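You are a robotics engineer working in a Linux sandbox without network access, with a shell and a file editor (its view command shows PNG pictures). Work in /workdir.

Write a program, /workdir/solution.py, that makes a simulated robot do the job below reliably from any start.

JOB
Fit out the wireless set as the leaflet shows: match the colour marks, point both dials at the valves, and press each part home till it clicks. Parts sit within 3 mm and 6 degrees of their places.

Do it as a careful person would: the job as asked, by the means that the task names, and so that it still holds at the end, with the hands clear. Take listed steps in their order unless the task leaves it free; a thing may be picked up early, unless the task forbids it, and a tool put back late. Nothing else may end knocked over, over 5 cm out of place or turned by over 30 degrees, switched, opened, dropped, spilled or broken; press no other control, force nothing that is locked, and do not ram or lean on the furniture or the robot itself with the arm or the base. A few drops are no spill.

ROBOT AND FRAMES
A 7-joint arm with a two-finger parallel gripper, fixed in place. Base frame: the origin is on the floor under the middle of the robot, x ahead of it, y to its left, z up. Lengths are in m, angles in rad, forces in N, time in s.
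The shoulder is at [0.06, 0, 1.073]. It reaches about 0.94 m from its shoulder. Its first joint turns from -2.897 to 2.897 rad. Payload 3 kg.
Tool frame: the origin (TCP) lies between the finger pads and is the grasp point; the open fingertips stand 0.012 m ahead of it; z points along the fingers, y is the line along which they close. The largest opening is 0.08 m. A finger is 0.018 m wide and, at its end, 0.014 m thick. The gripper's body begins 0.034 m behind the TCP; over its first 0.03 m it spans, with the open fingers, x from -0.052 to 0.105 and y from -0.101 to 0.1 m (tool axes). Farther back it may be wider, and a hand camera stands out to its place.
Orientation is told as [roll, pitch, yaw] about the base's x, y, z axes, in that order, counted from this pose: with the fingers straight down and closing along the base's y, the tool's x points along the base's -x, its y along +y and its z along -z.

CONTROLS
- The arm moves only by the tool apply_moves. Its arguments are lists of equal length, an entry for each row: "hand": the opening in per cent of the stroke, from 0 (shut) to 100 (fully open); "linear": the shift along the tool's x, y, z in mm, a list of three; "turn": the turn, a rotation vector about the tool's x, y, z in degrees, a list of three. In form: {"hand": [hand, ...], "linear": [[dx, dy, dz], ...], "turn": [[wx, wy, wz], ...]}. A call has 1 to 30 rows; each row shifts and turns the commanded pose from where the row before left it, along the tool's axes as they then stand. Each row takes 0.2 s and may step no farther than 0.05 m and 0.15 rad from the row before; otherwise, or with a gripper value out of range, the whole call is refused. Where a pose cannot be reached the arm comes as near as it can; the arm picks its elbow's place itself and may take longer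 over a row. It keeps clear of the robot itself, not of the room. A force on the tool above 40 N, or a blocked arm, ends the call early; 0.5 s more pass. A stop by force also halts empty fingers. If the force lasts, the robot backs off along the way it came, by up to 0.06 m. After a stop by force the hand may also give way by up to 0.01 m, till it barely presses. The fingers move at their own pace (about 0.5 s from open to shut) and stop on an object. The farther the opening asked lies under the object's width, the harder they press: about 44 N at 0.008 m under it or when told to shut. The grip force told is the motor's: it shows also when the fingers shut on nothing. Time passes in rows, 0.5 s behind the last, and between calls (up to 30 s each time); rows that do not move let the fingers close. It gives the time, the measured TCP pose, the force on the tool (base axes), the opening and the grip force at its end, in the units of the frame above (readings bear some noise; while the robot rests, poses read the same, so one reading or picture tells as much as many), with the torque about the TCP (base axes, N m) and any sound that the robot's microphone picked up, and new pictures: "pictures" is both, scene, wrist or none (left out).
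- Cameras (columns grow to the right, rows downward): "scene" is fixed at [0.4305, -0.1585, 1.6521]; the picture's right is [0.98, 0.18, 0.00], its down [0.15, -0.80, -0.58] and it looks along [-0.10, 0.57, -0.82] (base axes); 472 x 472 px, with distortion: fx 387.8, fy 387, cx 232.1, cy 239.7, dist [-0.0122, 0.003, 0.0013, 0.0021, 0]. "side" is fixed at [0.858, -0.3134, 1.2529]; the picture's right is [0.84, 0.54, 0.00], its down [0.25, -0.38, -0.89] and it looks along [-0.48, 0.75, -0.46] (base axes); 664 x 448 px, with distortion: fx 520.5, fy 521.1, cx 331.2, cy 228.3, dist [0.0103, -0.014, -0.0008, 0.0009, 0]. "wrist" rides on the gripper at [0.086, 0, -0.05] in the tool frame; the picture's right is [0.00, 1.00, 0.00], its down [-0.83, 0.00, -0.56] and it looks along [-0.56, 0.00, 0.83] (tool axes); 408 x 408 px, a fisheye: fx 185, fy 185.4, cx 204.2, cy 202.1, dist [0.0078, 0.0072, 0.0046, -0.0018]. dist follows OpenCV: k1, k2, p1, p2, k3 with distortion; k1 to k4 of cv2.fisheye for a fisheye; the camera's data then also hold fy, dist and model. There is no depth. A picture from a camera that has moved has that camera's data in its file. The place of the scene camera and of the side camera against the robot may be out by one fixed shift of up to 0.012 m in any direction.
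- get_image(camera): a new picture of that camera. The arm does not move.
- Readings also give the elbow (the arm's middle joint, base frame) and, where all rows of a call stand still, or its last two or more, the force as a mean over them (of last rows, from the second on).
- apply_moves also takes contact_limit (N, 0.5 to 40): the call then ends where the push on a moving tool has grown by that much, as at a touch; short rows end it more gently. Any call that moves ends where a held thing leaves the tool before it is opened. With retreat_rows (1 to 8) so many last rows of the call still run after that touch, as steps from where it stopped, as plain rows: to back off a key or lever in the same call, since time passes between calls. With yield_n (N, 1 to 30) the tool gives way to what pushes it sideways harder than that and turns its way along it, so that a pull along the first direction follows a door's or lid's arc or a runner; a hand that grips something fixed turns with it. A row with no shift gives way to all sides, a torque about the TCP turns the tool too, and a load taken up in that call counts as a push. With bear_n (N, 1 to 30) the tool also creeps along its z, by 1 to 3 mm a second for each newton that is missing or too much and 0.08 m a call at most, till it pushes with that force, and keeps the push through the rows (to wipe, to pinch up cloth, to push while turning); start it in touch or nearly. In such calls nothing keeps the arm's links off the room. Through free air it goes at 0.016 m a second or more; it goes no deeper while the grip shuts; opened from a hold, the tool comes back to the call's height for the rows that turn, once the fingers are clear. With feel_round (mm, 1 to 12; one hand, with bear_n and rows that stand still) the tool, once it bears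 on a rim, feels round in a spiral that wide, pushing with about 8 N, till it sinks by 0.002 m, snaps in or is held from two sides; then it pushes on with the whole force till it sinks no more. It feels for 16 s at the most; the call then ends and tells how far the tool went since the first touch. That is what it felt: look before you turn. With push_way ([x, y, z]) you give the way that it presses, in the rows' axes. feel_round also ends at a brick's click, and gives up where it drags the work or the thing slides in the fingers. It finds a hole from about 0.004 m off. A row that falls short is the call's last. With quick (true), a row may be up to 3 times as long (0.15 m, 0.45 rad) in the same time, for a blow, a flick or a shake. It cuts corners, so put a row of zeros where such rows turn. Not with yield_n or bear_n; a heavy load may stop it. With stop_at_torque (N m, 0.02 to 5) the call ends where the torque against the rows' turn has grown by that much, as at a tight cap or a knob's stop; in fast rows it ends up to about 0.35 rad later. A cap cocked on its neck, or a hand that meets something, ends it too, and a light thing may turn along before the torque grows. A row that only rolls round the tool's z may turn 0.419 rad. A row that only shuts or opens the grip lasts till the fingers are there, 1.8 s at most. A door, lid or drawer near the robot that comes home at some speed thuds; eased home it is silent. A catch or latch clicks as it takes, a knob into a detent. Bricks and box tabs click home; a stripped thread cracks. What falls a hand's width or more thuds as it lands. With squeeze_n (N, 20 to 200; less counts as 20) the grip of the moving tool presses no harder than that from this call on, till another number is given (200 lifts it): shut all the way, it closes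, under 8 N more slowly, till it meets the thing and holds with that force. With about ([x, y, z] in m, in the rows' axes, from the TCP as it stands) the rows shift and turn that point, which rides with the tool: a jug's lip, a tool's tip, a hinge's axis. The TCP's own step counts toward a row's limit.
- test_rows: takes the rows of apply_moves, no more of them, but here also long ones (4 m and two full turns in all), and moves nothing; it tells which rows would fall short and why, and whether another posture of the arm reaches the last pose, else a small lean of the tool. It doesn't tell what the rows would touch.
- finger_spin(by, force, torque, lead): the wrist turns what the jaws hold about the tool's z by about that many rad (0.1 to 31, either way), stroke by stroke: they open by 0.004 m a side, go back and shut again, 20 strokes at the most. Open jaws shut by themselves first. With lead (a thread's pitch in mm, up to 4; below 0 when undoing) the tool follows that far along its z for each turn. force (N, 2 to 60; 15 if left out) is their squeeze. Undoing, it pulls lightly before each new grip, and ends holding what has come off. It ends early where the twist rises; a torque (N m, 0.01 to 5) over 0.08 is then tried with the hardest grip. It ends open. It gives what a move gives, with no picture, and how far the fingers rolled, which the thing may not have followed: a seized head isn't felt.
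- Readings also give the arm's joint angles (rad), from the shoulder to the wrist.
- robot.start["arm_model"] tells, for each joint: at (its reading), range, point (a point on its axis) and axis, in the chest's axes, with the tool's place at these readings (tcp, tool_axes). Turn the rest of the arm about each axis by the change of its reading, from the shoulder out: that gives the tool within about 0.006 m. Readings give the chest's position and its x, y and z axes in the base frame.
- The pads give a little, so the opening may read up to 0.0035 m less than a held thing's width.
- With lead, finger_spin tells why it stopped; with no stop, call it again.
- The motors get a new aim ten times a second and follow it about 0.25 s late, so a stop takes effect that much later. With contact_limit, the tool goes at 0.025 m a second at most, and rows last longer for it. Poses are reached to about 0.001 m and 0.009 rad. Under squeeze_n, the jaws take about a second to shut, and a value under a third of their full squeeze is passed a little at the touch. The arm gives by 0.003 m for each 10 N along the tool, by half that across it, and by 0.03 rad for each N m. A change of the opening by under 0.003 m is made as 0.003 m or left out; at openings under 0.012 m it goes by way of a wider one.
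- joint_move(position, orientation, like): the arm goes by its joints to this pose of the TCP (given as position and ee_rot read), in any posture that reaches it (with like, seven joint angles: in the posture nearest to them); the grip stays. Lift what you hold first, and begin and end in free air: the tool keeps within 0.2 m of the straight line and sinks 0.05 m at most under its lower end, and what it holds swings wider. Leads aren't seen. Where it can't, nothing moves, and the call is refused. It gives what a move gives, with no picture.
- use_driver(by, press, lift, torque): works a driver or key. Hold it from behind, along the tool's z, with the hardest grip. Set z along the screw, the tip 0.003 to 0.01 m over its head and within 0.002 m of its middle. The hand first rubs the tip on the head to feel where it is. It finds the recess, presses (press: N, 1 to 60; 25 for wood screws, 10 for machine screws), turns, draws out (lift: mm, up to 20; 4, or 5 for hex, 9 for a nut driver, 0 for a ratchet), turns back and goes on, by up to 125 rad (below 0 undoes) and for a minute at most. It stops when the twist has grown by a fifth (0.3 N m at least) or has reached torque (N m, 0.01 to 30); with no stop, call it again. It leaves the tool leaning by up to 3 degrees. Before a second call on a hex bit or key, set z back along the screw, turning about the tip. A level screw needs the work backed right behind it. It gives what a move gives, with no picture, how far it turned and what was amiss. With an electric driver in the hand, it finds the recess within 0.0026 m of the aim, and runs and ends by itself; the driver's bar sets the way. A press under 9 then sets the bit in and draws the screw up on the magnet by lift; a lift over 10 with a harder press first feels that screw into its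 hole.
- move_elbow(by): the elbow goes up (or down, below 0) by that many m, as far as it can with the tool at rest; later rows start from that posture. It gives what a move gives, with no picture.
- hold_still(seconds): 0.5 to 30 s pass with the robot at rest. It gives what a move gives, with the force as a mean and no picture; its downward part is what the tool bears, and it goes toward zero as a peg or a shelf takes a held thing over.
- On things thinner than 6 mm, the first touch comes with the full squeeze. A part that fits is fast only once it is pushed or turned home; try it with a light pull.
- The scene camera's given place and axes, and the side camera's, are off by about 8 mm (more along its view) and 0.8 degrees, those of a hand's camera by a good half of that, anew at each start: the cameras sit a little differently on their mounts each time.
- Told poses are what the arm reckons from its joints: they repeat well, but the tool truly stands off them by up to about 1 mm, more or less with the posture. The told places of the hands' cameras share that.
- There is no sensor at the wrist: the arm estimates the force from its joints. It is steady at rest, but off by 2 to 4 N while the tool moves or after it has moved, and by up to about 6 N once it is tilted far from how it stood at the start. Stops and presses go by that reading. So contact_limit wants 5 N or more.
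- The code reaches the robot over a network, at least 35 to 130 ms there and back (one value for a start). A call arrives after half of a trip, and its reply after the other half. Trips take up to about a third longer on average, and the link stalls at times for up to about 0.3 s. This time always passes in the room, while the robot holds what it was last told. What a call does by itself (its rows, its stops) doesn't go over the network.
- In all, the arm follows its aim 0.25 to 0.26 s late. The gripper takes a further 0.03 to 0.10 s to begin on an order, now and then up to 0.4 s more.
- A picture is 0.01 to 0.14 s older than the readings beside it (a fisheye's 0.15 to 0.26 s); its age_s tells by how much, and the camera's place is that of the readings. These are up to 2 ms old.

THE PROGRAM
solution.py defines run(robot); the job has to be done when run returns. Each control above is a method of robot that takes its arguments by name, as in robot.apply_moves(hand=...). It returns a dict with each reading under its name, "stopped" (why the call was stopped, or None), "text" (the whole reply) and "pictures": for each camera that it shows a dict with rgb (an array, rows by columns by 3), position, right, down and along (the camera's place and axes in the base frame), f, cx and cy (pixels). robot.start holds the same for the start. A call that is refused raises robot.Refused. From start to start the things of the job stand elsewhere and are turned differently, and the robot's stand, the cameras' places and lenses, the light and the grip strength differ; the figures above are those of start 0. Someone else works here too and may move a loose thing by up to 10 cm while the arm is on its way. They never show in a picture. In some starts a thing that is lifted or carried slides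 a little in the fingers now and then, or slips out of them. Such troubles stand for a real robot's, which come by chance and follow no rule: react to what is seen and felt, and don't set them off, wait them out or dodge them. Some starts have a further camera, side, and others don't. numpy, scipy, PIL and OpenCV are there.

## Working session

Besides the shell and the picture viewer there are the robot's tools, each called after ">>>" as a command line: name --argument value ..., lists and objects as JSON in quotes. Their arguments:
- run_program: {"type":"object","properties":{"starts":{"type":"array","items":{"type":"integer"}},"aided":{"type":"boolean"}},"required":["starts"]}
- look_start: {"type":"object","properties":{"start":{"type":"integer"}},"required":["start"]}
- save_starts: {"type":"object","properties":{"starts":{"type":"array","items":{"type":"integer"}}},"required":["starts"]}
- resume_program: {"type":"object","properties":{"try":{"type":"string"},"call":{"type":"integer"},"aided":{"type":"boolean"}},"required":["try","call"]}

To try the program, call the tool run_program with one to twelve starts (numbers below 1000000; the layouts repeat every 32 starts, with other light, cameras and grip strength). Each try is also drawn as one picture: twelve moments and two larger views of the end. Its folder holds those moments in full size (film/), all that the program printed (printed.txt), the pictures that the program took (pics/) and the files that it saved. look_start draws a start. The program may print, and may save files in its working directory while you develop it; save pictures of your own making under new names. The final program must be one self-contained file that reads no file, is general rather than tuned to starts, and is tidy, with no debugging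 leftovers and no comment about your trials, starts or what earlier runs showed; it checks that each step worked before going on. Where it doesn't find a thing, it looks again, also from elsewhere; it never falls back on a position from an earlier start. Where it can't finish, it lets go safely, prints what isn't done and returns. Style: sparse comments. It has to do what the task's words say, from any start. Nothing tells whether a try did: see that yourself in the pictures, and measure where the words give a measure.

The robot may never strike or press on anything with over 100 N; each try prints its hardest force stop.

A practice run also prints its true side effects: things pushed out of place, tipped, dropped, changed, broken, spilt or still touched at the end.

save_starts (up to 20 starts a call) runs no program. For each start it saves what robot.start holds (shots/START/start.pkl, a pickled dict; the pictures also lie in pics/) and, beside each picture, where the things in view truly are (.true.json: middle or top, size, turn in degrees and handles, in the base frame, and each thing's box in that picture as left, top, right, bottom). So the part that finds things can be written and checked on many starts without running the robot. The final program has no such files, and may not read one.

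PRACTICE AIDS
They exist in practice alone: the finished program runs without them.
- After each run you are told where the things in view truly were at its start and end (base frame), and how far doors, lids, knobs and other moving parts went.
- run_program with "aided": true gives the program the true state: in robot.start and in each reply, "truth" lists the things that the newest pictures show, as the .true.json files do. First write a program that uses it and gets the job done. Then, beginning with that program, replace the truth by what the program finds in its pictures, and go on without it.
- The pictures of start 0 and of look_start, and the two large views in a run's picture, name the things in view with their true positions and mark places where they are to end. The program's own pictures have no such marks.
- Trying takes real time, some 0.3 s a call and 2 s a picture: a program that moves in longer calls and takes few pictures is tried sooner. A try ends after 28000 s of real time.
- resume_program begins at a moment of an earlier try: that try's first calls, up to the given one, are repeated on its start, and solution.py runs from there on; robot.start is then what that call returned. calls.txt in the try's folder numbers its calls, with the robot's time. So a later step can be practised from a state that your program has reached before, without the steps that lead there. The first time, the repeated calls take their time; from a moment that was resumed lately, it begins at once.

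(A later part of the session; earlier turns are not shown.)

```bash
cd /workdir; cat src/a_base.py src/b_shape.py src/c_model.py
```

```text
"""Fits out the wireless set: knobs, dials, links and detector, coils, valves."""
import os
import re
from collections import Counter, namedtuple
from functools import lru_cache
from itertools import product

os.environ.setdefault("OPENBLAS_NUM_THREADS", "1")

import cv2
import numpy as np
from scipy import ndimage
from scipy.optimize import least_squares
from scipy.spatial.transform import Rotation

cv2.setNumThreads(1)

MM = 0.001
DEG = np.pi / 180
EX, EY, EZ = np.eye(3)
DOWN = np.diag([-1.0, 1.0, -1.0])
SIGHTS = np.array([[np.sqrt(1 - z * z) * np.cos(2.4 * i), np.sqrt(1 - z * z) * np.sin(2.4 * i), z]
                   for i, z in enumerate(np.linspace(-1, 1, 120))])


# ---------------------------------------------------------------- geometry

def unit(v):
    v = np.asarray(v, float)
    return v / (np.linalg.norm(v, axis=-1, keepdims=True) + 1e-12)


def rot(vector):
    return Rotation.from_rotvec(np.array(vector)).as_matrix()


def rotvec(matrix):
    return Rotation.from_matrix(np.array(matrix)).as_rotvec()


def angle(a, b):
    return np.arccos(np.clip(unit(a) @ unit(b), -1, 1))


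def turn_onto(a, b):
    return rot(unit(np.cross(a, b)) * angle(a, b))


def lean(yaw, tilt=0, roll=0):
    """Tool axes; the hand leans towards yaw (away, for a negative tilt), its camera lies opposite."""
    angles = np.stack(np.broadcast_arrays(roll, tilt, yaw), -1)
    return Rotation.from_euler("xyz", angles, degrees=True).as_matrix() @ DOWN


def combinations(*values):
    """Every combination of the values, as one array for each of them."""
    return np.array(list(product(*values)), float).T


class Pose:
    """A place with its axes, or an array of them."""

    def __init__(self, p=(0, 0, 0), R=np.eye(3)):
        p, R = np.array(p, float), np.array(R, float)
        size = np.broadcast_shapes(p.shape[:-1], R.shape[:-2])
        self.p, self.R = np.broadcast_to(p, (*size, 3)), np.broadcast_to(R, (*size, 3, 3))

    def __call__(self, points):
        origin = self.p if self.p.ndim == 1 else self.p[..., None, :]
        return np.asarray(points) @ self.R.swapaxes(-1, -2) + origin

    def __matmul__(self, other):
        return Pose(self.p + (self.R @ other.p[..., None])[..., 0], self.R @ other.R)

    def __getitem__(self, index):
        return Pose(self.p[index], self.R[index])

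    def inv(self):
        return Pose(-self.R.T @ self.p, self.R.T)

    def shifted(self, by):
        return Pose(self.p + by, self.R)

    def turned(self, by, about=None):
        about = self.p if about is None else about
        return Pose(about + by @ (self.p - about), by @ self.R)

    def towards(self, other, share):
        turn = rot(share * rotvec(other.R @ self.R.T))
        return Pose(self.p + share * (other.p - self.p), turn @ self.R)


def alike(a, b, degrees):
    """Whether the axes of two poses, or arrays of them, differ by less than so many degrees."""
    return (a.R * b.R).sum((-1, -2)) > 1 + 2 * np.cos(degrees * DEG)


def stack(poses):
    return Pose([pose.p for pose in poses], [pose.R for pose in poses])


def spins(count):
    return Pose(R=rot(np.arange(count)[:, None] * EZ * 2 * np.pi / count))


# ---------------------------------------------------------------- solid models

class Shape:
    """Boxes and turned surfaces, given in mm, each with a material."""

    def __init__(self, step=2.0):
        self.step = step * MM
        self.boxes, self.cones, self.circles, self.lines = [], [], [], []

    def box(self, material, centre, size, edges=True):
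        centre, half = np.array(centre) * MM, np.array(size) * MM / 2
        self.boxes.append((centre, half, MATERIAL[material]))
        for axis in range(3 if edges else 0):
            a, b = np.eye(3)[[(axis + 1) % 3, (axis + 2) % 3]] * half
            reach = np.eye(3)[axis] * half
            for corner in (a + b, a - b, b - a, -a - b):
                if min(size) > 0.5 or corner[2] > 0:
                    self.lines.append((centre + corner - reach, centre + corner + reach))
        return self

    def turned(self, centre, profile, axis=2):
        """profile: (radius, height, material up to the next point), anticlockwise."""
        frame = Pose(np.array(centre) * MM, np.roll(np.eye(3), 2 - axis, axis=1))
        points = np.array([row[:2] for row in profile], float) * MM
        steps = unit(np.diff(points, axis=0))
        normals = steps[:, ::-1] * [1, -1]
        for i, row in enumerate(profile[:-1]):
            self.cones.append((frame, *points[i], *points[i + 1], MATERIAL[row[2]]))
        for i, (radius, height) in enumerate(points):
            before, after = max(i - 1, 0), min(i, len(steps) - 1)
            marked = (before == after or steps[before] @ steps[after] < 0.7
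                      or profile[before][2] != profile[after][2])
            if radius > 0:
                self.circles.append((frame, radius, height, marked, normals[[before, after]]))
        return self

    def cast(self, origin, rays):
        """Depth and material (-1 for none) along each ray."""
        depth, material = np.full(len(rays), np.inf), np.full(len(rays), -1)

        def keep(t, valid, kind):
            nearer = valid & (t > 0) & (t < depth)
            depth[nearer], material[nearer] = t[nearer], kind

        with np.errstate(all="ignore"):
            inverse = 1 / rays
            for centre, half, kind in self.boxes:
                mid, spread = (centre - origin) * inverse, np.abs(half * inverse)
                enter = (mid - spread).max(1)
                keep(enter, enter <= (mid + spread).min(1), kind)
            last = None
            for frame, r0, h0, r1, h1, kind in self.cones:
                if frame is not last:
                    last = frame
                    ox, oy, oz = ((origin - frame.p) @ frame.R).T
                    dx, dy, dz = (rays @ frame.R).T
                    dd, od, oo = dx * dx + dy * dy, ox * dx + oy * dy, ox * ox + oy * oy
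                if abs(h1 - h0) < 1e-6:
                    t = (h0 - oz) / dz
                    square = dd * t * t + 2 * od * t + oo
                    keep(t, (square - r0 * r0) * (square - r1 * r1) <= 0, kind)
                    continue
                slope = (r1 - r0) / (h1 - h0)
                radius, growth = r0 + slope * (oz - h0), slope * dz
                a, b = dd - growth * growth, od - radius * growth
                root = np.sqrt(b * b - a * (oo - radius * radius))
                for t in ((-b - root) / a, (-b + root) / a):
                    height = oz + t * dz
                    keep(t, (height - h0) * (height - h1) <= 0, kind)
        return depth, material

    def shares(self, length, least=1):
        count = max(least, int(length / self.step))
        return (np.arange(count)[:, None] + 0.5) / count

    def outline(self, eye):
        """Points and tangents of all edges and silhouettes as seen from eye."""
        lines, points, tangents = list(self.lines), [], []
        for frame, r0, h0, r1, h1, _ in self.cones:
            e = frame.inv()(eye)
            if abs(h1 - h0) < 1e-6:
                continue
            cosine = (r0 + (r1 - r0) / (h1 - h0) * (e[2] - h0)) / (np.hypot(*e[:2]) + 1e-9)
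            for side in (-1, 1) if abs(cosine) < 1 else ():
                at = np.arctan2(e[1], e[0]) + side * np.arccos(cosine)
                out = np.array([np.cos(at), np.sin(at), 0])
                lines.append((frame(r0 * out + h0 * EZ), frame(r1 * out + h1 * EZ)))
        for a, b in lines:
            points.append(a + self.shares(np.linalg.norm(b - a)) * (b - a))
            tangents.append(np.broadcast_to(unit(b - a), points[-1].shape))
        for frame, radius, height, marked, normals in self.circles:
            at = 2 * np.pi * self.shares(2 * np.pi * radius, 8)
            out = np.cos(at) * EX + np.sin(at) * EY
            if not marked:
                sight = frame.inv()(eye) - radius * out - height * EZ
                facing = np.c_[(sight * out).sum(1), sight[:, 2]] @ normals.T
                out = out[facing.prod(1) < 0]
            points.append(frame(radius * out + height * EZ))
            tangents.append(out[:, [1, 0, 2]] * [-1, 1, 0] @ frame.R.T)
        return np.vstack(points), np.vstack(tangents)

    def edges(self, eye, gap):
        """The outline that eye sees: points, tangents, normals and the materials on both sides."""
        points, tangents = self.outline(eye)
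        rays, distance = unit(points - eye), np.linalg.norm(points - eye, axis=1)
        good = (self.cast(eye, rays)[0] > distance - 0.8 * MM) & (np.abs((rays * tangents).sum(1)) < 0.95)
        across = unit(np.cross(rays, tangents))[good]
        sides = [self.cast(eye, unit(rays[good] + side * across))[1] for side in (-gap, gap)]
        return points[good], tangents[good], across, np.array(sides).T

    @lru_cache(None)
    def skin(self, step):
        """Evenly spread surface points with their normals, materials and areas."""
        patches = []

        def spread(length):
            count = max(1, round(length / (step * MM)))
            return (np.arange(count) + 0.5) / count

        for centre, half, kind in self.boxes:
            for normal in np.vstack([np.eye(3), -np.eye(3)]):
                a, b = (np.roll(np.abs(normal), k) * 2 * half for k in (1, 2))
                u, v = np.meshgrid(spread(a.sum()) - 0.5, spread(b.sum()) - 0.5)
                points = centre + normal * half + u.reshape(-1, 1) * a + v.reshape(-1, 1) * b
                patches.append((points, normal, kind, a.sum() * b.sum()))
        for frame, r0, h0, r1, h1, kind in self.cones:
            length = np.hypot(r1 - r0, h1 - h0)
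            shares = spread(length)
            for share in shares:
                radius, height = r0 + share * (r1 - r0), h0 + share * (h1 - h0)
                at = 2 * np.pi * (spread(2 * np.pi * radius)[:, None] + share)
                out = np.cos(at) * EX + np.sin(at) * EY
                normals = unit(out * (h1 - h0) - EZ * (r1 - r0)) @ frame.R.T
                patches.append((frame(radius * out + height * EZ), normals, kind,
                                2 * np.pi * radius * length / len(shares)))
        table = np.vstack([np.c_[p, np.broadcast_to(n, p.shape), np.tile((k, a / len(p)), (len(p), 1))]
                           for p, n, k, a in patches])
        return table[:, :3], table[:, 3:6], table[:, 6].astype(int), table[:, 7]

    @lru_cache(None)
    def exposure(self, step):
        """The area that each skin point shows towards each of the SIGHTS."""
        points, normals, _, areas = self.skin(step)
        rays = np.repeat(-SIGHTS, len(points), axis=0)
        depth = self.cast(np.tile(points, (len(SIGHTS), 1)) - rays, rays)[0]
        return (depth > 1 - 0.3 * MM).reshape(len(SIGHTS), -1) * np.maximum(SIGHTS @ normals.T, 0) * areas


# Log brightness, redness and blueness of each material against the table: mean and spread.
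COLOURS = dict(
    table=(0.0, 0.08, 0.0, 0.012, 0.0, 0.012), shadow=(-0.35, 0.25, 0.0, 0.02, 0.0, 0.018),
    wood=(-0.05, 0.25, 0.28, 0.04, -0.33, 0.05), black=(-1.25, 0.4, 0.06, 0.05, 0.0, 0.045),
    white=(0.45, 0.25, 0.025, 0.03, 0.01, 0.025), cream=(0.2, 0.35, 0.085, 0.03, -0.13, 0.04),
    brass=(-0.45, 0.4, 0.19, 0.08, -0.36, 0.15), red=(-0.7, 0.35, 1.0, 0.17, -0.06, 0.07),
    yellow=(-0.15, 0.4, 0.18, 0.06, -0.82, 0.15), green=(-0.55, 0.35, -0.52, 0.14, -0.51, 0.09),
    blue=(-0.7, 0.4, -0.15, 0.15, 0.45, 0.15), orange=(-0.4, 0.4, 0.52, 0.08, -0.55, 0.13),
    brown=(-1.2, 0.4, 0.28, 0.09, -0.1, 0.1), silver=(-0.15, 0.35, 0.09, 0.08, -0.04, 0.08),
    blue_glass=(-1.25, 0.35, 0.02, 0.12, 0.33, 0.17), glass=(-0.65, 0.45, 0.06, 0.08, -0.06, 0.1),
    orange_glass=(-1.1, 0.3, 0.65, 0.18, -0.27, 0.14), hole=(-1.5, 0.4, 0.25, 0.12, -0.3, 0.15))
MATERIAL = {name: i for i, name in enumerate(COLOURS)}
MEAN, SPREAD = np.array(list(COLOURS.values())).reshape(-1, 3, 2).transpose(2, 0, 1)
TINT = np.exp(MEAN @ [[1, 1, 1], [2 / 3, -1 / 3, -1 / 3], [-1 / 3, -1 / 3, 2 / 3]])

# Places on the set, in mm from the middle of its underside: x to the right, y to the back.
DECK, BLOCK_TOP = 40.5, 54.3
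SHAFT_ROW, SOCKET_ROW, VALVE_ROW = -67.4, 4.6, 70.8
KNOB_SHAFTS, DIAL_SHAFTS = (-50, 0, 50), (-118, 118)
SOCKETS = (("red", -122), ("yellow", -68), ("green", -14), ("brass", 38),
           ("white", 84), ("white", 128))
HOLDERS = (("white", -124), ("blue", -62), ("white", 0), ("orange", 62), ("white", 124))


def set_shape():
    shape = Shape(3).box("black", (0, 0, DECK - 2), (318, 208.5, 4))
    for colour, x in SOCKETS:
        shape.box(colour, (x, SOCKET_ROW, DECK), (34, 53, 0.2))
        shape.box("brown", (x, SOCKET_ROW, (DECK + BLOCK_TOP) / 2), (17.6, 37.4, BLOCK_TOP - DECK))
        for y in (-9.5, 9.5):
            shape.turned((x, SOCKET_ROW + y, BLOCK_TOP + 0.1),
                         [(4.4, 0, "brass"), (1.9, 0, "hole"), (0, 0, "hole")])
    for colour, x in HOLDERS:
        shape.turned((x, VALVE_ROW, DECK + 0.1),
                     [(26, 0, colour), (18, 0, "hole"), (18, 8.3, "silver"), (14.3, 8.3, "hole"),
                      (14.3, 0, colour), (0, 0, colour)])
    for x in KNOB_SHAFTS + DIAL_SHAFTS:
        shape.turned((x, SHAFT_ROW, DECK),
                     [(5.6, 2, "silver"), (2.7, 2, "brass"), (2.7, 12, "brass"), (0, 12, "brass")])
    return shape


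SET = set_shape()
PLINTH = Shape().box("brown", (0, 0, 18), (330, 221, 36))


def with_pins(shape):
    for y in (-9.5, 9.5):
        shape.turned((0, y, 0), [(0, -12, "brass"), (1.2, -12, "brass"), (2, -10, "brass"),
                                 (2, 0, "brass")])
    return shape


def coil_shape(colour, radius):
    shape = with_pins(Shape().box("black", (0, 0, 6.5), (16, 32, 13)))
    return shape.turned((0, 0, 12 + radius),
                        [(11.5, -8, "wood"), (13.3, -8, colour), (radius, -8, colour),
                         (radius, 8, colour), (13.3, 8, "wood"), (11.5, 8, "hole"),
                         (11.5, -8, "hole")], axis=0)


def detector_shape():
    shape = with_pins(Shape().box("black", (0, 0, 6.5), (16, 34, 13)))
    return shape.turned((0, 0, 21.4), [(0, -17, "brass"), (8.7, -17, "brass"), (8.7, -11, "brass"),
                                       (7.5, -11, "glass"), (7.5, 11, "brass"), (8.7, 11, "brass"),
                                       (8.7, 17, "brass"), (0, 17, "brass")], axis=1)


def round_shape(material, profile):
    return Shape().turned((0, 0, 0), [(radius, height, material) for radius, height in profile])


def valve_shape(band, glass):
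    bulb = ((13.2, 27), (13.7, 34), (16.5, 42), (19, 50), (20, 58), (19.8, 65), (16, 71), (11, 76),
            (3, 81), (0, 87))
    return Shape().turned((0, 0, 0), [(0, 0, "brown"), (13.1, 0, "brown"), (13.1, 17, "brown"),
                                      (14, 17, band), (14, 24.5, "brown")]
                          + [(radius, height, glass) for radius, height in bulb])


COILS, VALVES = dict(red=21, yellow=23, green=25), ("silver", "blue", "orange")
PLUGS = ("link", "detector", *COILS)
SHAPES = dict(
    knob=round_shape("cream", [(0, 0), (12.3, 0), (12.3, 4), (10.7, 5), (10.7, 18), (7, 21.5), (0, 21.5)]),
    dial=round_shape("black", [(0, 0), (26.7, 0), (26.7, 2.4), (16, 6), (16, 22.3), (14, 24.5), (0, 24.5)]
                     ).box("white", (0, 7, 24.5), (2.5, 14, 0.2)),
    link=with_pins(Shape().box("white", (0, 0, 12), (16, 34, 24))),
    detector=detector_shape(),
    **{colour: coil_shape(colour, radius) for colour, radius in COILS.items()},
    silver=valve_shape("white", "silver"), blue=valve_shape("blue", "blue_glass"),
    orange=valve_shape("orange", "orange_glass"))

# How high valves stand in their racks, and plugs on their boards.
RACK_FLOOR, BOARD_TOP = 7.5 * MM, 19 * MM

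# A way to rest: the part's axes and the height of its middle (None: on anything level).
Rest = namedtuple("Rest", "R height")
# How a kind is told: its chief materials, their middle, their blob's size, its ways to rest.
Kind = namedtuple("Kind", "looks middle blob rests")


def describe(looks, middle, blob, lying=None):
    rests = [Rest(np.eye(3), None if lying else middle * MM)]
    for side in (-1, 1) if lying else ():
        rests.append(Rest(rot(EY * side * lying[0] * DEG), lying[1] * MM))
    return Kind(looks, EZ * middle * MM, blob, rests)


KINDS = dict(
    green=describe(["green"], 37, 13, (90, 8)), yellow=describe(["yellow"], 35, 12, (90, 8)),
    red=describe(["red"], 33, 11, (90, 8)), dial=describe(["black"], 12, 13),
    blue=describe(["blue_glass"], 57, 11, (84, 19.4)),
    orange=describe(["orange_glass"], 57, 11, (84, 19.4)),
    silver=describe(["silver"], 57, 11, (84, 19.4)), knob=describe(["cream"], 12, 7),
    link=describe(["white"], 12, 8, (90, 8)),
    detector=describe(["brass", "black", "glass"], 14, 9, (90, 8.3)))


def symmetries(kind):
    return spins(1 if kind == "dial" else 24 if kind == "knob" or kind in VALVES else 2)


def levelled(kind, pose):
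    """The same pose with a round part's y axis laid level."""
    z = pose.R[:, 2]
    if len(symmetries(kind).p) < 3 or abs(z[2]) > 0.98:
        return pose
    y = unit(np.cross(z, EZ))
    return Pose(pose.p, np.c_[np.cross(y, z), y, z])


def seats(row, z, *places):
    return [(kind, Pose(np.array([x, row, z]) * MM)) for kind, x in places]


# The leaflet's steps: the parts of each, with their seats in the set's frame.
STEPS = (seats(SHAFT_ROW, DECK + 2.5, *(("knob", x) for x in KNOB_SHAFTS)),
         seats(SHAFT_ROW, DECK + 2.5, *(("dial", x) for x in DIAL_SHAFTS)),
         seats(SOCKET_ROW, BLOCK_TOP, ("link", 128), ("link", 84), ("detector", 38)),
         seats(SOCKET_ROW, BLOCK_TOP, *SOCKETS[2::-1]),
         seats(VALVE_ROW, DECK, *((colour.replace("white", "silver"), x) for colour, x in HOLDERS)))


def finger_shape(opening, shape=None):
    shape, inner = shape or Shape(), opening / MM / 2
    for side in (-1, 1):
        shape.box("black", (0, side * (inner + 7.3), 2.5), (18, 14.6, 19))
        shape.box("white", (0, side * (inner + 14), -11), (20, 14, 10))
        shape.box("white", (0, side * (inner + 20), -25), (23, 14, 20))
    return shape


def palm_shape():
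    return Shape().box("white", (0, 0, -47), (39, 204, 26)).box("white", (0, 0, -86), (52, 206, 52))
```

```bash
cd /workdir; cat src/d_view.py
```

```text
# ---------------------------------------------------------------- pictures

class View:
    """A picture with its camera; mount is the correction to the camera's told place."""

    def __init__(self, picture, mount=None, tool=None, opening=0.08):
        self.data, self.rgb = picture, picture["rgb"]
        u, _, v = np.linalg.svd(np.array([picture[k] for k in ("right", "down", "along")]).T)
        self.told = Pose(picture["position"], u @ v)
        self.mount = Pose() if mount is None else mount
        self.tool, self.hand = tool, finger_shape(opening, palm_shape())
        self.opening = opening #dev
        self.fisheye = picture["model"] == "fisheye"
        self.focal = np.array([picture["f"], picture["fy"]])
        self.middle = np.array([picture["cx"], picture["cy"]])
        self.image = self.rgb.astype(np.float32) / 150

    @property
    def pose(self):
        return self.told @ self.mount

    def bend(self, theta):
        k, square = self.data["dist"], theta * theta
        return 1 + square * (k[0] + square * (k[1] + square * (k[2] + square * k[3])))

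    def project(self, points):
        pose = self.pose
        local = (points - pose.p) @ pose.R
        flat, z = local[..., :2], local[..., 2:]
        if self.fisheye:
            radius = np.hypot(flat[..., :1], flat[..., 1:]) + 1e-12
            theta = np.minimum(np.arctan2(radius, z), 1.5)
            return flat * (theta * self.bend(theta) / radius) * self.focal + self.middle
        flat = flat / np.maximum(z, 1e-3)
        square = np.minimum((flat * flat).sum(-1, keepdims=True), 2)
        k = self.data["dist"]
        return flat * (1 + square * (k[0] + square * k[1])) * self.focal + self.middle

    def pixels(self, points):
        """Rows and columns of the pixels that show the points."""
        u, v = np.moveaxis((self.project(points) + 0.5).astype(int), -1, 0)
        return np.clip(v, 0, self.rgb.shape[0] - 1), np.clip(u, 0, self.rgb.shape[1] - 1)

    def rays(self, pixels):
        flat = (pixels - self.middle) / self.focal
        radius = theta = np.linalg.norm(flat, axis=-1, keepdims=True) + 1e-12
        if not self.fisheye:
            return unit(np.concatenate([flat, np.ones_like(radius)], -1)) @ self.pose.R.T
        for _ in range(5):
            theta = radius / self.bend(np.minimum(theta, 1.5))
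        return np.concatenate([flat / radius * np.sin(theta), np.cos(theta)], -1) @ self.pose.R.T

    def sees(self, points):
        pixels, size = self.project(points), np.array(self.rgb.shape[1::-1])
        inside = ((pixels > 3) & (pixels < size - 4)).all(1)
        if self.fisheye:
            inside &= np.linalg.norm(pixels - self.middle, axis=1) < size[0] / 2 - 2
        return inside & ~self.hidden(points, self.hand, self.tool) if self.tool else inside

    def hidden(self, points, shape, pose, slack=0.8 * MM):
        eye = pose.inv()(self.pose.p)
        sight = pose.inv()(points) - eye
        return shape.cast(eye, unit(sight))[0] < np.linalg.norm(sight, axis=1) - slack


def sample(image, pixels):
    """Bilinear look-up at an array of pixels with two leading axes."""
    return cv2.remap(image, pixels.astype(np.float32), None, cv2.INTER_LINEAR,
                     borderMode=cv2.BORDER_REPLICATE)


class Edges:
    """The visible edges of a shape in one view, matched to the picture along their normals."""

    def __init__(self, view, shape, pose, others=()):
        edges = shape.edges(pose.inv()(view.pose.p), 0.9 / view.focal[0])
        world = pose(edges[0])
        good = view.sees(world)
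        for other, at in others:
            good &= ~view.hidden(world, other, at, 2 * MM)
        self.view = view
        self.points, self.tangents, self.across, sides = (a[good] for a in edges)
        self.distinct = sides[:, 0] != sides[:, 1]
        self.outward = self.across * np.diff((sides < 0) * 1.0)
        self.change = np.diff(TINT[np.maximum(sides, 0)], axis=1)[:, 0]
        self.plain = np.linalg.norm(self.change, axis=1) < 0.45

    def match(self, pose, reach, lenient=False):
        """Finds the nearest fitting edge within reach pixels; sets found and weight.

        With lenient, the colours on both sides of an edge may be any."""
        view, world = self.view, pose(self.points)
        at = view.project(world)
        along = unit(view.project(world + self.tangents @ pose.R.T * 1e-4) - at)
        normal = along[:, ::-1] * [1, -1]
        sideways = view.project(world + self.across @ pose.R.T * 1e-4) - at
        self.normal = normal = normal * np.sign((normal * sideways).sum(1, keepdims=True))
        self.found, self.weight = at, np.zeros(len(at))
        if not len(at):
            return
        offsets = np.arange(-reach - 1, reach + 1.01, 0.25)
        line = at[:, None] + offsets[None, :, None] * normal[:, None]
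        profile = sum(sample(view.image, line + s * along[:, None]) for s in (-0.7, 0, 0.7)) / 3
        slope = np.sqrt(profile + 0.03) * 1.5 if lenient else profile
        slope = (slope[:, 6:] - slope[:, :-6]) / 1.5
        strength = np.where(self.plain[:, None] | lenient, np.linalg.norm(slope, axis=2),
                            np.einsum("nkc,nc->nk", slope, unit(self.change)))
        offsets = offsets[4:-4]
        before, peak, after = strength[:, :-2], strength[:, 1:-1], strength[:, 2:]
        merit = np.where((peak >= before) & (peak > after), np.maximum(peak, 0), 0)
        best = (np.sqrt(merit) * np.exp(-0.5 * (offsets / (0.8 * reach)) ** 2)).argmax(1)
        rows = np.arange(len(at))
        before, peak, after, merit = (a[rows, best] for a in (before, peak, after, merit))
        fine = 0.125 * (after - before) / np.maximum(2 * peak - before - after, 1e-6)
        self.found = at + normal * (offsets[best] + np.clip(fine, -0.125, 0.125))[:, None]
        self.weight = np.clip((merit - 0.03) / 0.15, 0, 1) * np.where(self.plain, 0.3, 1)

    def errors(self, pose):
        """Pixel errors, world points and the errors' gradients by those points."""
        world = pose(self.points)
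        moved = self.view.project(world + np.vstack([np.zeros(3), np.eye(3)])[:, None] * 1e-5)
        offsets = ((moved - self.found) * self.normal).sum(2)
        return offsets[0], world, (offsets[1:] - offsets[0]).T / 1e-5


def stiffness(shift, turn, axes=np.eye(3)):
    """Weights of a pose prior, from its spreads in mm and degrees along the given axes."""
    weights = np.zeros((6, 6))
    weights[:3, :3] = axes @ np.diag(1 / (np.ones(3) * shift * MM) ** 2) @ axes.T
    weights[3:, 3:] = axes @ np.diag(1 / (np.ones(3) * turn * DEG) ** 2) @ axes.T
    return weights


FLAT = stiffness((30, 30, 0.05), (0.02, 0.02, 30))
UPRIGHT = stiffness(30, (0.02, 0.02, 30))
LOOSE = stiffness(30, 3)


def refine(shape, pose, views, prior, reaches=(4, 3, 2, 1.5), others=(), pivot=(0, 0, 0),
           with_mount=False, lenient=False):
    """Fits the pose to the edges in the views; returns it with the share of edges that agree.

    With with_mount, the views' common mount is fitted too."""
    anchor, mount, share = pose, views[0].mount, 0.0
    size = 12 if with_mount else 6
    weights = np.zeros((12, 12))
    weights[:6, :6], weights[6:, 6:] = prior, stiffness((5, 5, 12), 0.6)
    for reach in reaches:
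        rows, errors, trust, clear = [], [], [], []
        for view in views:
            edges = Edges(view, shape, pose, others)
            edges.match(pose, reach, lenient)
            error, world, slope = edges.errors(pose)
            eye = view.pose
            rows.append(np.c_[slope, np.cross(world - pose(pivot), slope),
                              -slope @ eye.R, -np.cross(world - eye.p, slope) @ eye.R])
            errors.append(error), trust.append(edges.weight), clear.append(edges.distinct)
        rows = np.vstack(rows)[:, :size]
        errors, trust, clear = (np.concatenate(a) for a in (errors, trust, clear))
        if clear.sum() < 8:
            return pose, 0.0
        off = np.r_[pose(pivot) - anchor(pivot), rotvec(pose.R @ anchor.R.T),
                    mount.p, rotvec(mount.R)][:size]
        step, hold = np.zeros(size), weights[:size, :size]
        for _ in range(6):
            w = trust / (1 + ((errors + rows @ step) / (0.3 * reach)) ** 2)
            step = -np.linalg.solve(rows.T @ (rows * w[:, None]) + hold,
                                    rows.T @ (w * errors) + hold @ off)
        pose = pose.turned(rot(step[3:6]), pose(pivot)).shifted(step[:3])
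        if with_mount:
            better = mount @ Pose(step[6:9], rot(step[9:]))
            mount.p, mount.R = better.p, better.R
        share = np.mean(((np.abs(errors + rows @ step) < 0.8 + 0.4 * lenient) & (trust > 0.1))[clear])
    return pose, share


def plan_view(view, xs, ys, z):
    """The picture laid onto a level plane, with the mask of what it shows."""
    points = np.stack(np.broadcast_arrays(xs[None, :], ys[:, None], z), -1)
    seen = view.sees(points.reshape(-1, 3)).reshape(points.shape[:2])
    return sample(view.image, view.project(points)) * seen[..., None], seen


def find_set(view, table, near=None):
    """The set's pose by its pattern of colour marks, with the strength of the match."""
    cell, centre, span = 4 * MM, (0.2, 0.0), 1.1
    if near is not None:
        cell, centre, span = 2 * MM, near.p[:2], 0.26
    xs, ys = (np.arange(c - span, c + span, cell) for c in centre)
    plan = plan_view(view, xs, ys, table + DECK * MM)[0].astype(np.float32)
    ticks = np.arange(-round(0.2 / cell), round(0.2 / cell) + 1) * cell
    grid = np.stack(np.broadcast_arrays(ticks[None, :], ticks[:, None], -2.0), -1)
    material = SET.cast(2 * EZ, unit(grid.reshape(-1, 3)))[1].reshape(grid.shape[:2])
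    pattern = TINT[np.maximum(material, 0)].astype(np.float32)

    def contrast(image):
        image = np.dstack([image.mean(2), 2 * (image[..., 0] - image[..., 1]),
                           2 * (image[..., 1] - image[..., 2])])
        return cv2.GaussianBlur(image, (0, 0), 1) - cv2.GaussianBlur(image, (0, 0), 0.02 / cell)

    plan, pattern, best = contrast(plan), contrast(pattern), (-1.0, None)
    pattern *= ndimage.binary_dilation(material >= 0, iterations=2)[..., None]
    facing = 0 if near is None else rotvec(near.R)[2] / DEG
    for turn in np.arange(0, 360, 4.0) if near is None else facing + np.arange(-5, 5.1, 1):
        spin = cv2.getRotationMatrix2D((len(ticks) // 2,) * 2, -turn, 1)
        match = cv2.matchTemplate(plan, cv2.warpAffine(pattern, spin, pattern.shape[:2]),
                                  cv2.TM_CCORR)
        energy = cv2.boxFilter((plan * plan).sum(2), -1, (int(0.28 / cell),) * 2, normalize=False)
        half = len(ticks) // 2
        match /= np.sqrt((energy[half:-half, half:-half] + 20) * (pattern * pattern).sum())
        row, column = np.unravel_index(match.argmax(), match.shape)
        if match[row, column] > best[0]:
            where = (xs[column + half], ys[row + half], table)
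            best = match[row, column], Pose(where, rot(EZ * turn * DEG))
    return best[1], best[0]


def calibrate(views, near):
    """Fits the camera's mount and the set's pose to views from several sides."""
    found = []
    for view in views:
        pose, _ = find_set(view, near.p[2], near)
        pose, share = refine(SET, pose, [view], LOOSE, (9, 6, 4, 3, 2))
        if share > 0.5:
            found.append((view, view.pose.inv() @ pose))
    if len(found) < 3:
        return None
    corners = np.array([[x, y, DECK] for x in (-150, 150) for y in (-100, 100)]) * MM

    def unpack(x):
        return Pose(x[:3], rot(x[3:6])), near.turned(rot(EZ * x[9])).shifted(x[6:9])

    def errors(x):
        mount, pose = unpack(x)
        gaps = [(view.told @ mount @ seen)(corners) - pose(corners) for view, seen in found]
        return np.r_[np.ravel(gaps), 0.1 * x[:3]] / MM

    mount, pose = unpack(least_squares(errors, np.zeros(10), loss="soft_l1").x)
    views[0].mount.p, views[0].mount.R = mount.p, mount.R
    pose, share = refine(SET, pose, views, stiffness(30, (0.05, 0.05, 30)), (4, 3, 2, 1.5, 1.5),
                         with_mount=True)
    return pose if share > 0.5 else None
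```

```bash
cd /workdir; cat src/e_find.py
```

```text
# ---------------------------------------------------------------- reading the table

def blur(image, sigma):
    return cv2.GaussianBlur(image.astype(np.float32), (0, 0), sigma)


def disc(radius):
    return cv2.getStructuringElement(cv2.MORPH_ELLIPSE, (2 * radius + 1,) * 2)


def read_colours(view, frame, usual=None):
    """Sets view.bare, the plain table, and view.evidence: for each material a map from -1 to 1.

    Returns the table's colour; usual is that colour from an earlier picture."""
    height, width = view.rgb.shape[:2]
    log = np.log(blur(view.rgb, 0.5) + 12)
    colour = np.dstack([log.mean(2), log[..., 0] - log[..., 1], log[..., 2] - log[..., 1]])
    soft = blur(colour, 0.8)
    contrast = np.sqrt(np.maximum(blur(soft ** 2, 1.5) - blur(soft, 1.5) ** 2, 0).sum(2))
    pixels = np.dstack(np.meshgrid(np.arange(0, width, 2), np.arange(0, height, 2))) + 0.5
    rays = view.rays(pixels.reshape(-1, 2))
    depth = (frame.p[2] - view.pose.p[2]) / np.minimum(rays[:, 2], -0.02)
    ground = view.pose.p + rays * depth[:, None]
    x, y, _ = frame.inv()(ground).T
    nearby = (np.abs(x) < 0.42) & (y < 0.11) & (y > -0.43) & ((np.abs(x) > 0.23) | (y < -0.14))
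    maps = np.c_[view.sees(ground), nearby * (depth / view.focal[0]) ** 2]
    seen, area = cv2.split(cv2.resize(maps.reshape(*pixels.shape), (width, height)))
    view.seen = ndimage.binary_erosion(seen > 0.5, iterations=2)

    base, leeway = (np.array([4.8, 0, 0]), [1, 0.25, 0.25]) if usual is None else (usual, [0.8, 0.14, 0.14])
    grey = view.seen & (np.abs(soft - base) < leeway).all(2)
    grain = np.percentile(contrast[grey], 20) if grey.any() else 0.01
    smooth = ndimage.binary_opening(grey & (contrast < 0.018 + 1.3 * grain), iterations=2)
    labels, _ = ndimage.label(smooth)
    bare = (np.bincount(labels.ravel(), (area * smooth).ravel()) > 0.0015)[labels] & smooth
    base = np.median(soft[bare], axis=0) if bare.any() else base
    coarse = cv2.resize(np.dstack([soft, np.ones_like(contrast)]) * bare[..., None], None,
                        fx=0.25, fy=0.25, interpolation=cv2.INTER_AREA)
    local = blur(coarse, 4) + 0.1 * blur(coarse, 12) + 1e-3 * np.r_[base, 1]
    colour -= cv2.resize(local[..., :3] / local[..., 3:], (width, height))

    likely = np.array([(1 + (((colour - mean) / spread) ** 2).sum(2) / 6) ** -4.5 / spread.prod()
                       for mean, spread in zip(np.float32(MEAN), np.float32(SPREAD))])
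    busy = np.clip((contrast - grain) / 0.06, 0.02, 1)
    likely[[MATERIAL[name] for name in ("silver", "glass", "brass")]] *= busy
    likely[MATERIAL["silver"]] += 0.3 * busy * likely[MATERIAL["white"]]
    likely[MATERIAL["table"]] *= 1.3 - busy
    otherwise = 0.05 * likely.sum(0) + 0.25 * likely[:3].sum(0) + 0.3
    view.evidence = np.clip(np.log(likely / otherwise) / 2, -1, 1) * view.seen
    view.colour = colour * np.float32([1, 2, 2])
    plain = view.evidence[:2].max(0) > 0
    view.bare = ndimage.binary_dilation(bare, iterations=12, mask=plain | bare)
    return base


def paint(view, shape, pose):
    """The pixels that a shape covers, with its depth and material there."""
    size = np.array(view.rgb.shape[1::-1])
    points = pose(shape.skin(12)[0])
    pixels = view.project(points[(points - view.pose.p) @ view.pose.R[:, 2] > 0])
    low = np.clip(pixels.min(0, initial=1e3) - 8, 0, size).astype(int)
    high = np.clip(pixels.max(0, initial=-1e3) + 8, low, size).astype(int)
    u, v = (a.ravel() for a in np.mgrid[low[0]:high[0], low[1]:high[1]])
    depth, material = shape.cast(pose.inv()(view.pose.p), view.rays(np.c_[u, v] + 0.0) @ pose.R)
    hit = material >= 0
    return (v[hit], u[hit]), depth[hit], material[hit]


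class Terrain:
    """Heights of whatever stands on the table, carved out by the pictures."""

    CELL, CORNER, SIZE = 4 * MM, np.array([-0.8, -0.56]), (400, 230)
    LEVELS = np.array([2, 10, 21, 30, 42, 56, 72, 90, 110, 135, 160, 190]) * MM
    TALL, BOARD, DEPTH = 0.32, 0.02, 0.435

    def __init__(self, frame):
        self.frame = frame
        self.places = self.CORNER + np.dstack(np.indices(self.SIZE)) * self.CELL
        x, y = np.moveaxis(self.places, 2, 0)
        leaflet = np.minimum(3 * (y - 0.102), self.TALL)  # it leans back, away from the set
        self.height = np.where((np.abs(x) < 0.3) & (y > 0.105), leaflet, self.TALL)
        self.wood = np.zeros(self.SIZE)
        self.table = self.boards = np.zeros(self.SIZE, bool)

    def cells(self, points):
        index = np.rint((self.frame.inv()(points)[..., :2] - self.CORNER) / self.CELL)
        return tuple(np.moveaxis(np.clip(index, 0, np.array(self.SIZE) - 1).astype(int), -1, 0))

    def points(self, where, z):
        return self.frame(np.c_[self.places[where], np.full(where.sum(), z)])

    def carve(self, view, chassis):
        wood = ndimage.binary_opening(view.evidence[MATERIAL["wood"]] > 0, iterations=2)
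        floor = np.select([view.bare, wood], [0, self.BOARD], 1)
        (v, u), depth, _ = paint(view, PLINTH, chassis)
        hit = view.pose.p[2] + depth * view.rays(np.c_[u, v] + 0.0)[:, 2] - self.frame.p[2]
        floor[v, u] = np.where(view.seen[v, u], hit + MM, 1)
        for z in self.LEVELS:
            where = self.height > z
            self.height[where] = np.where(floor[view.pixels(self.points(where, z))] < z, z,
                                          self.height[where])
        where = self.height > self.BOARD
        points = self.points(where, self.BOARD)
        at = view.pixels(points)
        self.wood[where] += (wood[at] - 0.5) * view.seen[at] / ((points - view.pose.p) ** 2).sum(1)

    def outline(self):
        """Finds the table's extent and the wooden boards on it."""
        def filled(mask):
            hull = cv2.convexHull(np.argwhere(mask)[:, ::-1].astype(np.int32))
            box = np.int32(cv2.boxPoints(cv2.minAreaRect(hull)).round())
            corners = box if cv2.contourArea(hull) > 0.8 * cv2.contourArea(box) else hull
            return cv2.fillConvexPoly(np.zeros(self.SIZE, np.uint8), corners, 1) > 0

        x, y = np.moveaxis(self.places, 2, 0)
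        bare = ndimage.binary_opening(self.height < 5 * MM, iterations=4)
        front = max(np.median(np.where(bare, y, 0).min(1)[np.abs(x[:, 0]) < 0.45]), -self.DEPTH)
        self.table = (y > front) & (y < 0.2) & (np.abs(x) < 0.65)
        wood = (self.wood > 5) & (self.height > self.BOARD) & (y > front + 0.02) & (y < 0.2)
        labels, count = ndimage.label(ndimage.binary_opening(wood, iterations=2))
        for mask in (labels == label for label in range(1, count + 1)):
            if mask.sum() * self.CELL ** 2 > 0.004:
                self.boards = self.boards | filled(mask)
        self.height[y < front + 0.02] = self.LEVELS[0]

    def clear(self, shape, pose, margin):
        """Forgets a thing that is known by its model."""
        mask = np.zeros(self.SIZE, np.uint8)
        mask[self.cells(pose(shape.skin(3)[0]))] = 1
        distance = cv2.distanceTransform(1 - mask, cv2.DIST_L2, 5) * self.CELL
        shade = (distance < 2.5 * margin) & (self.height < 0.025)
        self.height[(distance <= margin) | shade] = self.LEVELS[0]

    def floor(self):
        return np.maximum(np.where(self.height > 5 * MM, self.height, 0), self.boards * self.BOARD)

    def exposed(self):
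        """Where a loose part may lie: on the table, with open ground around it."""
        low = blur((self.floor() < 0.05) & self.table, 0.03 / self.CELL) > 0.45
        return low & ndimage.binary_erosion(self.table, iterations=4)


# ---------------------------------------------------------------- finding the parts

class Search:
    """Looks for parts in what the things that are known leave unexplained."""

    LEVELS = np.array([10, 25, 45, 65]) * MM

    def __init__(self, views, terrain, known):
        self.views, self.terrain, self.known = views, terrain, []
        self.table, boards = terrain.frame.p[2], terrain.boards * terrain.BOARD
        self.solid, self.ground = cv2.erode(boards, disc(3)), cv2.dilate(boards, disc(4))
        self.depth = [np.where(view.seen, np.inf, 0) for view in views]
        self.claimed = [np.zeros(view.seen.shape, np.float32) for view in views]
        for shape, pose in known:
            self.explain(shape, pose)

    def explain(self, shape, pose):
        self.known.append((shape, pose))
        if shape is SET:
            cells = self.terrain.cells(pose(SET.skin(3)[0]))
            self.solid[cells], self.ground[cells] = DECK * MM, BLOCK_TOP * MM
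        for view, depth, claimed in zip(self.views, self.depth, self.claimed):
            at, distance, material = paint(view, shape, pose)
            fits = np.zeros_like(claimed)
            fits[at] = np.maximum(view.evidence[(material, *at)], 0.3)
            depth[at] = np.minimum(depth[at], distance)
            np.maximum(claimed, cv2.dilate(fits, disc(1)), out=claimed)

    def read(self, index, points, materials):
        """Evidence for these materials at these points, and how clearly they are seen."""
        view = self.views[index]
        v, u = view.pixels(points)
        square = ((points - view.pose.p) ** 2).sum(-1)
        free = square < self.depth[index][v, u] ** 2
        evidence = view.evidence[materials, v, u] - self.claimed[index][v, u]
        return np.maximum(evidence, -1) * free, free / square

    def blobs(self, kind, where, count):
        """The likeliest places of a kind among the marked cells of the terrain."""
        terrain = self.terrain
        near = cv2.dilate(np.uint8(where), disc(8)) > 0
        points = terrain.points(near, 0)[:, None] + self.LEVELS[:, None] * EZ
        materials = np.array([MATERIAL[name] for name in KINDS[kind].looks])[:, None, None]
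        total, weight = 0.0, 2.0
        for index in range(len(self.views)):
            evidence, clear = self.read(index, points, materials)
            total, weight = total + (evidence.max(0) + 0.5) * clear, weight + clear
        plan = np.zeros((*terrain.SIZE, len(self.LEVELS)))
        plan[near] = np.maximum(total / weight, 0)
        sigma = KINDS[kind].blob * MM / terrain.CELL
        strength = (blur(plan, sigma) - blur(plan, 2.5 * sigma)) * where[..., None]
        peaks = np.argwhere((strength == ndimage.maximum_filter(strength, 7)) & (strength > 0.04))
        peaks = peaks[np.argsort(-strength[tuple(peaks.T)])[:count]]
        return [terrain.frame([*terrain.places[i, j], self.LEVELS[k]]) for i, j, k in peaks]

    def nearest(self, place, count):
        around = place + np.vstack([np.eye(3), -np.eye(3)]) * 0.01
        clear = [self.read(index, around, 0)[1].mean() for index in range(len(self.views))]
        return [index for index in np.argsort(clear)[::-1][:count] if clear[index] > 0]

    def agreement(self, shape, p, R, chosen):
        """How much of the shape's surface has its colour in the views, for an array of poses."""
        (points, normals, materials, _), exposure = shape.skin(7), shape.exposure(7)
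        world = points @ R.transpose(0, 2, 1) + p[:, None]
        pale = np.isin(materials, [MATERIAL["white"], MATERIAL["silver"]])
        doubt = pale & (R[:, 2] @ normals.T < 0.5)
        total, whole = 0.0, 1e-9
        for index in chosen:
            eye = np.einsum("nji,nj->ni", R, self.views[index].pose.p - p)
            facing = exposure[(eye @ SIGHTS.T).argmax(1)]
            evidence, clear = self.read(index, world, materials)
            evidence = np.where(doubt, 0.4 * evidence + 0.2, evidence)
            total += (facing * evidence * clear).sum(1)
            whole += exposure.sum(1).mean() * np.mean(clear)
        return total / whole

    def sharpness(self, rim, p, R, chosen):
        """How plainly the views show an outline, for an array of poses."""
        points, across = (a @ R.transpose(0, 2, 1) for a in rim)
        total, whole = 0.0, 1e-9
        for view in (self.views[index] for index in chosen):
            distance = np.linalg.norm(view.pose.p - p[0])
            a, b = (sample(view.colour, view.project(points + p[:, None] + side * across))
                    for side in np.array([-1.3, 1.3]) * distance / view.focal[0])
            total += np.tanh(np.linalg.norm(a - b, axis=2) / 0.5).mean(1) / distance ** 2
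            whole += distance ** -2
        return total / whole

    def settle(self, kind, place, rest, chosen):
        """The best pose near a place that rests in the given way (None: in any way)."""
        shape, middle = SHAPES[kind], KINDS[kind].middle
        random, spread = np.random.default_rng(0), np.ones(6)
        if rest:
            R = sweep = rot(np.linspace(0, np.pi, 20)[:, None] * EZ) @ rest.R
            points, _, across, sides = shape.edges(rest.R[2] + middle, 0.5 * MM)
            rim = [a[sides[:, 0] != sides[:, 1]][::2] for a in (points, across)]
            spread[2:5] = rest.height is None, 0, 0
            place = np.r_[place[:2], self.table + rest.height] if rest.height else place
        else:
            R = Rotation.random(600, random_state=0).as_matrix()
        centres = np.tile(place, (len(R), 1))
        for scale in (1, 1, 0.7, 0.5, 0.3, 0.15, 0):
            p = centres - R @ middle
            if not rest:
                points = shape.skin(7)[0] @ R.transpose(0, 2, 1) + p[:, None]
                p[:, 2] += (self.solid[self.terrain.cells(points)] + self.table - points[..., 2]).max(1)
            score = self.agreement(shape, p, R, chosen)
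            order = np.argsort(-score - (1.5 * self.sharpness(rim, p, R, chosen) if rest else 0))
            best = score[order[0]], Pose(p[order[0]], R[order[0]])
            count = 50 if rest else 150
            parents = order[(np.linspace(0, 1, count) ** 2 * count / 5 * scale).astype(int)]
            noise = random.normal(size=(count, 6)) * spread * scale
            noise[0] = 0
            centres = centres[parents] + noise[:, :3] * 5 * MM
            R = rot(noise[:, 3:] * 0.3) @ R[parents]
            if rest and scale > 0.4:
                centres[-len(sweep):], R[-len(sweep):] = centres[0], sweep
        return best

    def pointer(self, pose, chosen):
        """The dial's pose turned to where its white line lies."""
        turns = rot(np.arange(0, 360, 3)[:, None] * DEG * EZ)
        line = np.c_[np.zeros(8), np.linspace(5, 13, 8), np.full(8, 24.5)] * MM
        points, bright = pose(line @ turns.transpose(0, 2, 1)), 0.0
        for index in chosen:
            view = self.views[index]
            grey = sample(view.image, view.project(points)).mean(2)
            bright += (grey * self.read(index, points, 0)[1]).mean(1)
        bright = ndimage.gaussian_filter1d(bright, 1, mode="wrap") \
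            - ndimage.gaussian_filter1d(bright, 8, mode="wrap")
        return pose @ Pose(R=turns[bright.argmax()])

    def trued(self, pose):
        """An upright dial's pose turned along its white line, as a close view shows it."""
        view, pose = self.views[0], self.pointer(pose, [0])
        x, y = combinations(np.arange(-4.5, 4.6, 0.3), np.arange(-3, 14, 0.3))
        for _ in range(2):
            points = pose(np.c_[x, y, np.full(len(x), 24.5)] * MM)
            grey = sample(view.image, view.project(points)[None])[0].mean(1)
            white = np.interp(grey, np.percentile(grey, (35, 97)) @ [[0.7, 0.2], [0.3, 0.8]], (1e-6, 1))
            (xx, xy), (_, yy) = np.cov(x, y, aweights=white)
            pose = pose @ Pose(R=rot(EZ * np.arctan2(-2 * xy, yy - xx) / 2))
        return pose if yy > 5 * xx else None

    def apart(self, shape, pose, chosen):
        """The share of the part's outline that has plain ground or a known thing beside it."""
        votes = [0.0]
        for index in chosen:
            view = self.views[index]
            edges = Edges(view, shape, pose)
            beside = pose(edges.points + 5 * MM * edges.outward)[edges.outward.any(1)]
            v, u = view.pixels(beside)
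            ground = (view.evidence[:3, v, u].max(0) > -0.3) | view.bare[v, u]
            votes += list((ground | (self.claimed[index][v, u] > 0))[view.seen[v, u]])
        return np.mean(votes)

    def support(self, shape, pose):
        """How far the part would float above the highest ground under it."""
        points = pose(shape.skin(7)[0])
        cells = self.terrain.cells(points)
        if self.terrain.table[cells].mean() < 0.7 or points[:, 2].min() < self.table - 5 * MM:
            return np.inf
        return (points[:, 2] - self.table - self.ground[cells]).min()

    def neighbours(self, pose):
        return [(other, at) for other, at in self.known
                if other in SHAPES.values() and np.linalg.norm(at.p - pose.p) < 0.1]

    def rate(self, kind, pose, prior, chosen):
        """Fits a part's edges from a pose; returns a merit, about 1 for a good match, and the fit."""
        shape, views = SHAPES[kind], [self.views[index] for index in chosen]
        others = self.neighbours(pose)
        for reaches in (4, 3, 2), (2, 1.5):
            pose = self.pointer(pose, chosen) if kind == "dial" else pose
            pose, share = refine(shape, pose, views, prior, reaches, others, KINDS[kind].middle)
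        score = self.agreement(shape, pose.p[None], pose.R[None], chosen)[0]
        merit = (np.clip(score + 0.2, 0, 1) * share * self.apart(shape, pose, chosen)) ** 0.5
        in_sight = sum(self.read(index, pose(shape.skin(7)[0]), 0)[1].mean() for index in chosen)
        floating = np.interp(self.support(shape, pose), (5 * MM, 15 * MM), (0, 1))
        return merit * min(in_sight / 6, 1) * (1 - floating), pose

    def confirm(self, kind, pose, prior):
        """Fits a part to close views; returns the share of its edges that agree, and the fit.

        A link is also tried end for end, and a coil turned about its ring."""
        middle, fits = KINDS[kind].middle, []
        for turn in (0, 180) if kind == "link" else (0, -10, 10, -22, 22) if kind in COILS else (0,):
            start = pose.turned(rot(pose.R[:, 0] * turn * DEG), pose(middle))
            fit, share = refine(SHAPES[kind], start, self.views, prior, (5, 3, 2, 2),
                                self.neighbours(pose), middle, lenient=True)
            fits.append((share - 0.05 * bool(turn), fit))
        return max(fits, key=lambda fit: fit[0])

    def rested(self, kind, pose):
        """The pose laid flat on the table, if it nearly lies so."""
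        pose, middle = levelled(kind, pose), pose(KINDS[kind].middle)
        for R, height in KINDS[kind].rests:
            gap = self.table + height - middle[2] if height else np.inf
            if abs(gap) < 4 * MM and angle(pose.R[2], R[2]) < 8 * DEG:
                return pose.turned(turn_onto(pose.R @ R[2], EZ), middle).shifted(gap * EZ)
        return pose

    def examine(self, kind, place):
        """The merit and pose of the part that best explains what is seen at a place."""
        chosen, best = self.nearest(place, 4), (0.0, None)
        upright, *lying = KINDS[kind].rests
        if lying and self.terrain.boards[self.terrain.cells(place)]:
            upright = upright._replace(height=KINDS[kind].middle[2] + (RACK_FLOOR if kind in VALVES else BOARD_TOP))
        tries = [(*self.settle(kind, place, rest, chosen), rest)
                 for rest in (upright, *lying, None) if chosen]
        for score, pose, rest in tries:
            if score > max(0.03, 0.6 * max(t[0] for t in tries)):
                prior = stiffness(10, 15) if not rest else FLAT if rest.height else UPRIGHT
                merit, pose = self.rate(kind, pose, prior, chosen)
                found = (merit, pose) if rest else (0.92 * merit, self.rested(kind, pose))
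                best = max(best, found, key=lambda t: t[0])
        return best

    def find(self, kind, count, where, doubted=()):
        """Up to count poses of a kind among the marked cells, the best first."""
        tries, middle = [], KINDS[kind].middle
        for place in self.blobs(kind, where, count + 7):
            if sum(merit > 0.7 for merit, _ in tries) < count:
                merit, pose = self.examine(kind, place)
                merit -= 0.25 * any(np.linalg.norm((place - other)[:2]) < 0.025 for other in doubted)
                same = [t for t in tries if pose and np.linalg.norm(pose(middle) - t[1](middle)) < 0.02]
                if merit > max([0.35] + [t[0] for t in same]):
                    tries = [t for t in tries if t not in same] + [(merit, pose)]
        found = sorted(tries, key=lambda t: -t[0])[:count]
        for _, pose in found:
            self.explain(SHAPES[kind], pose)
        return found
```

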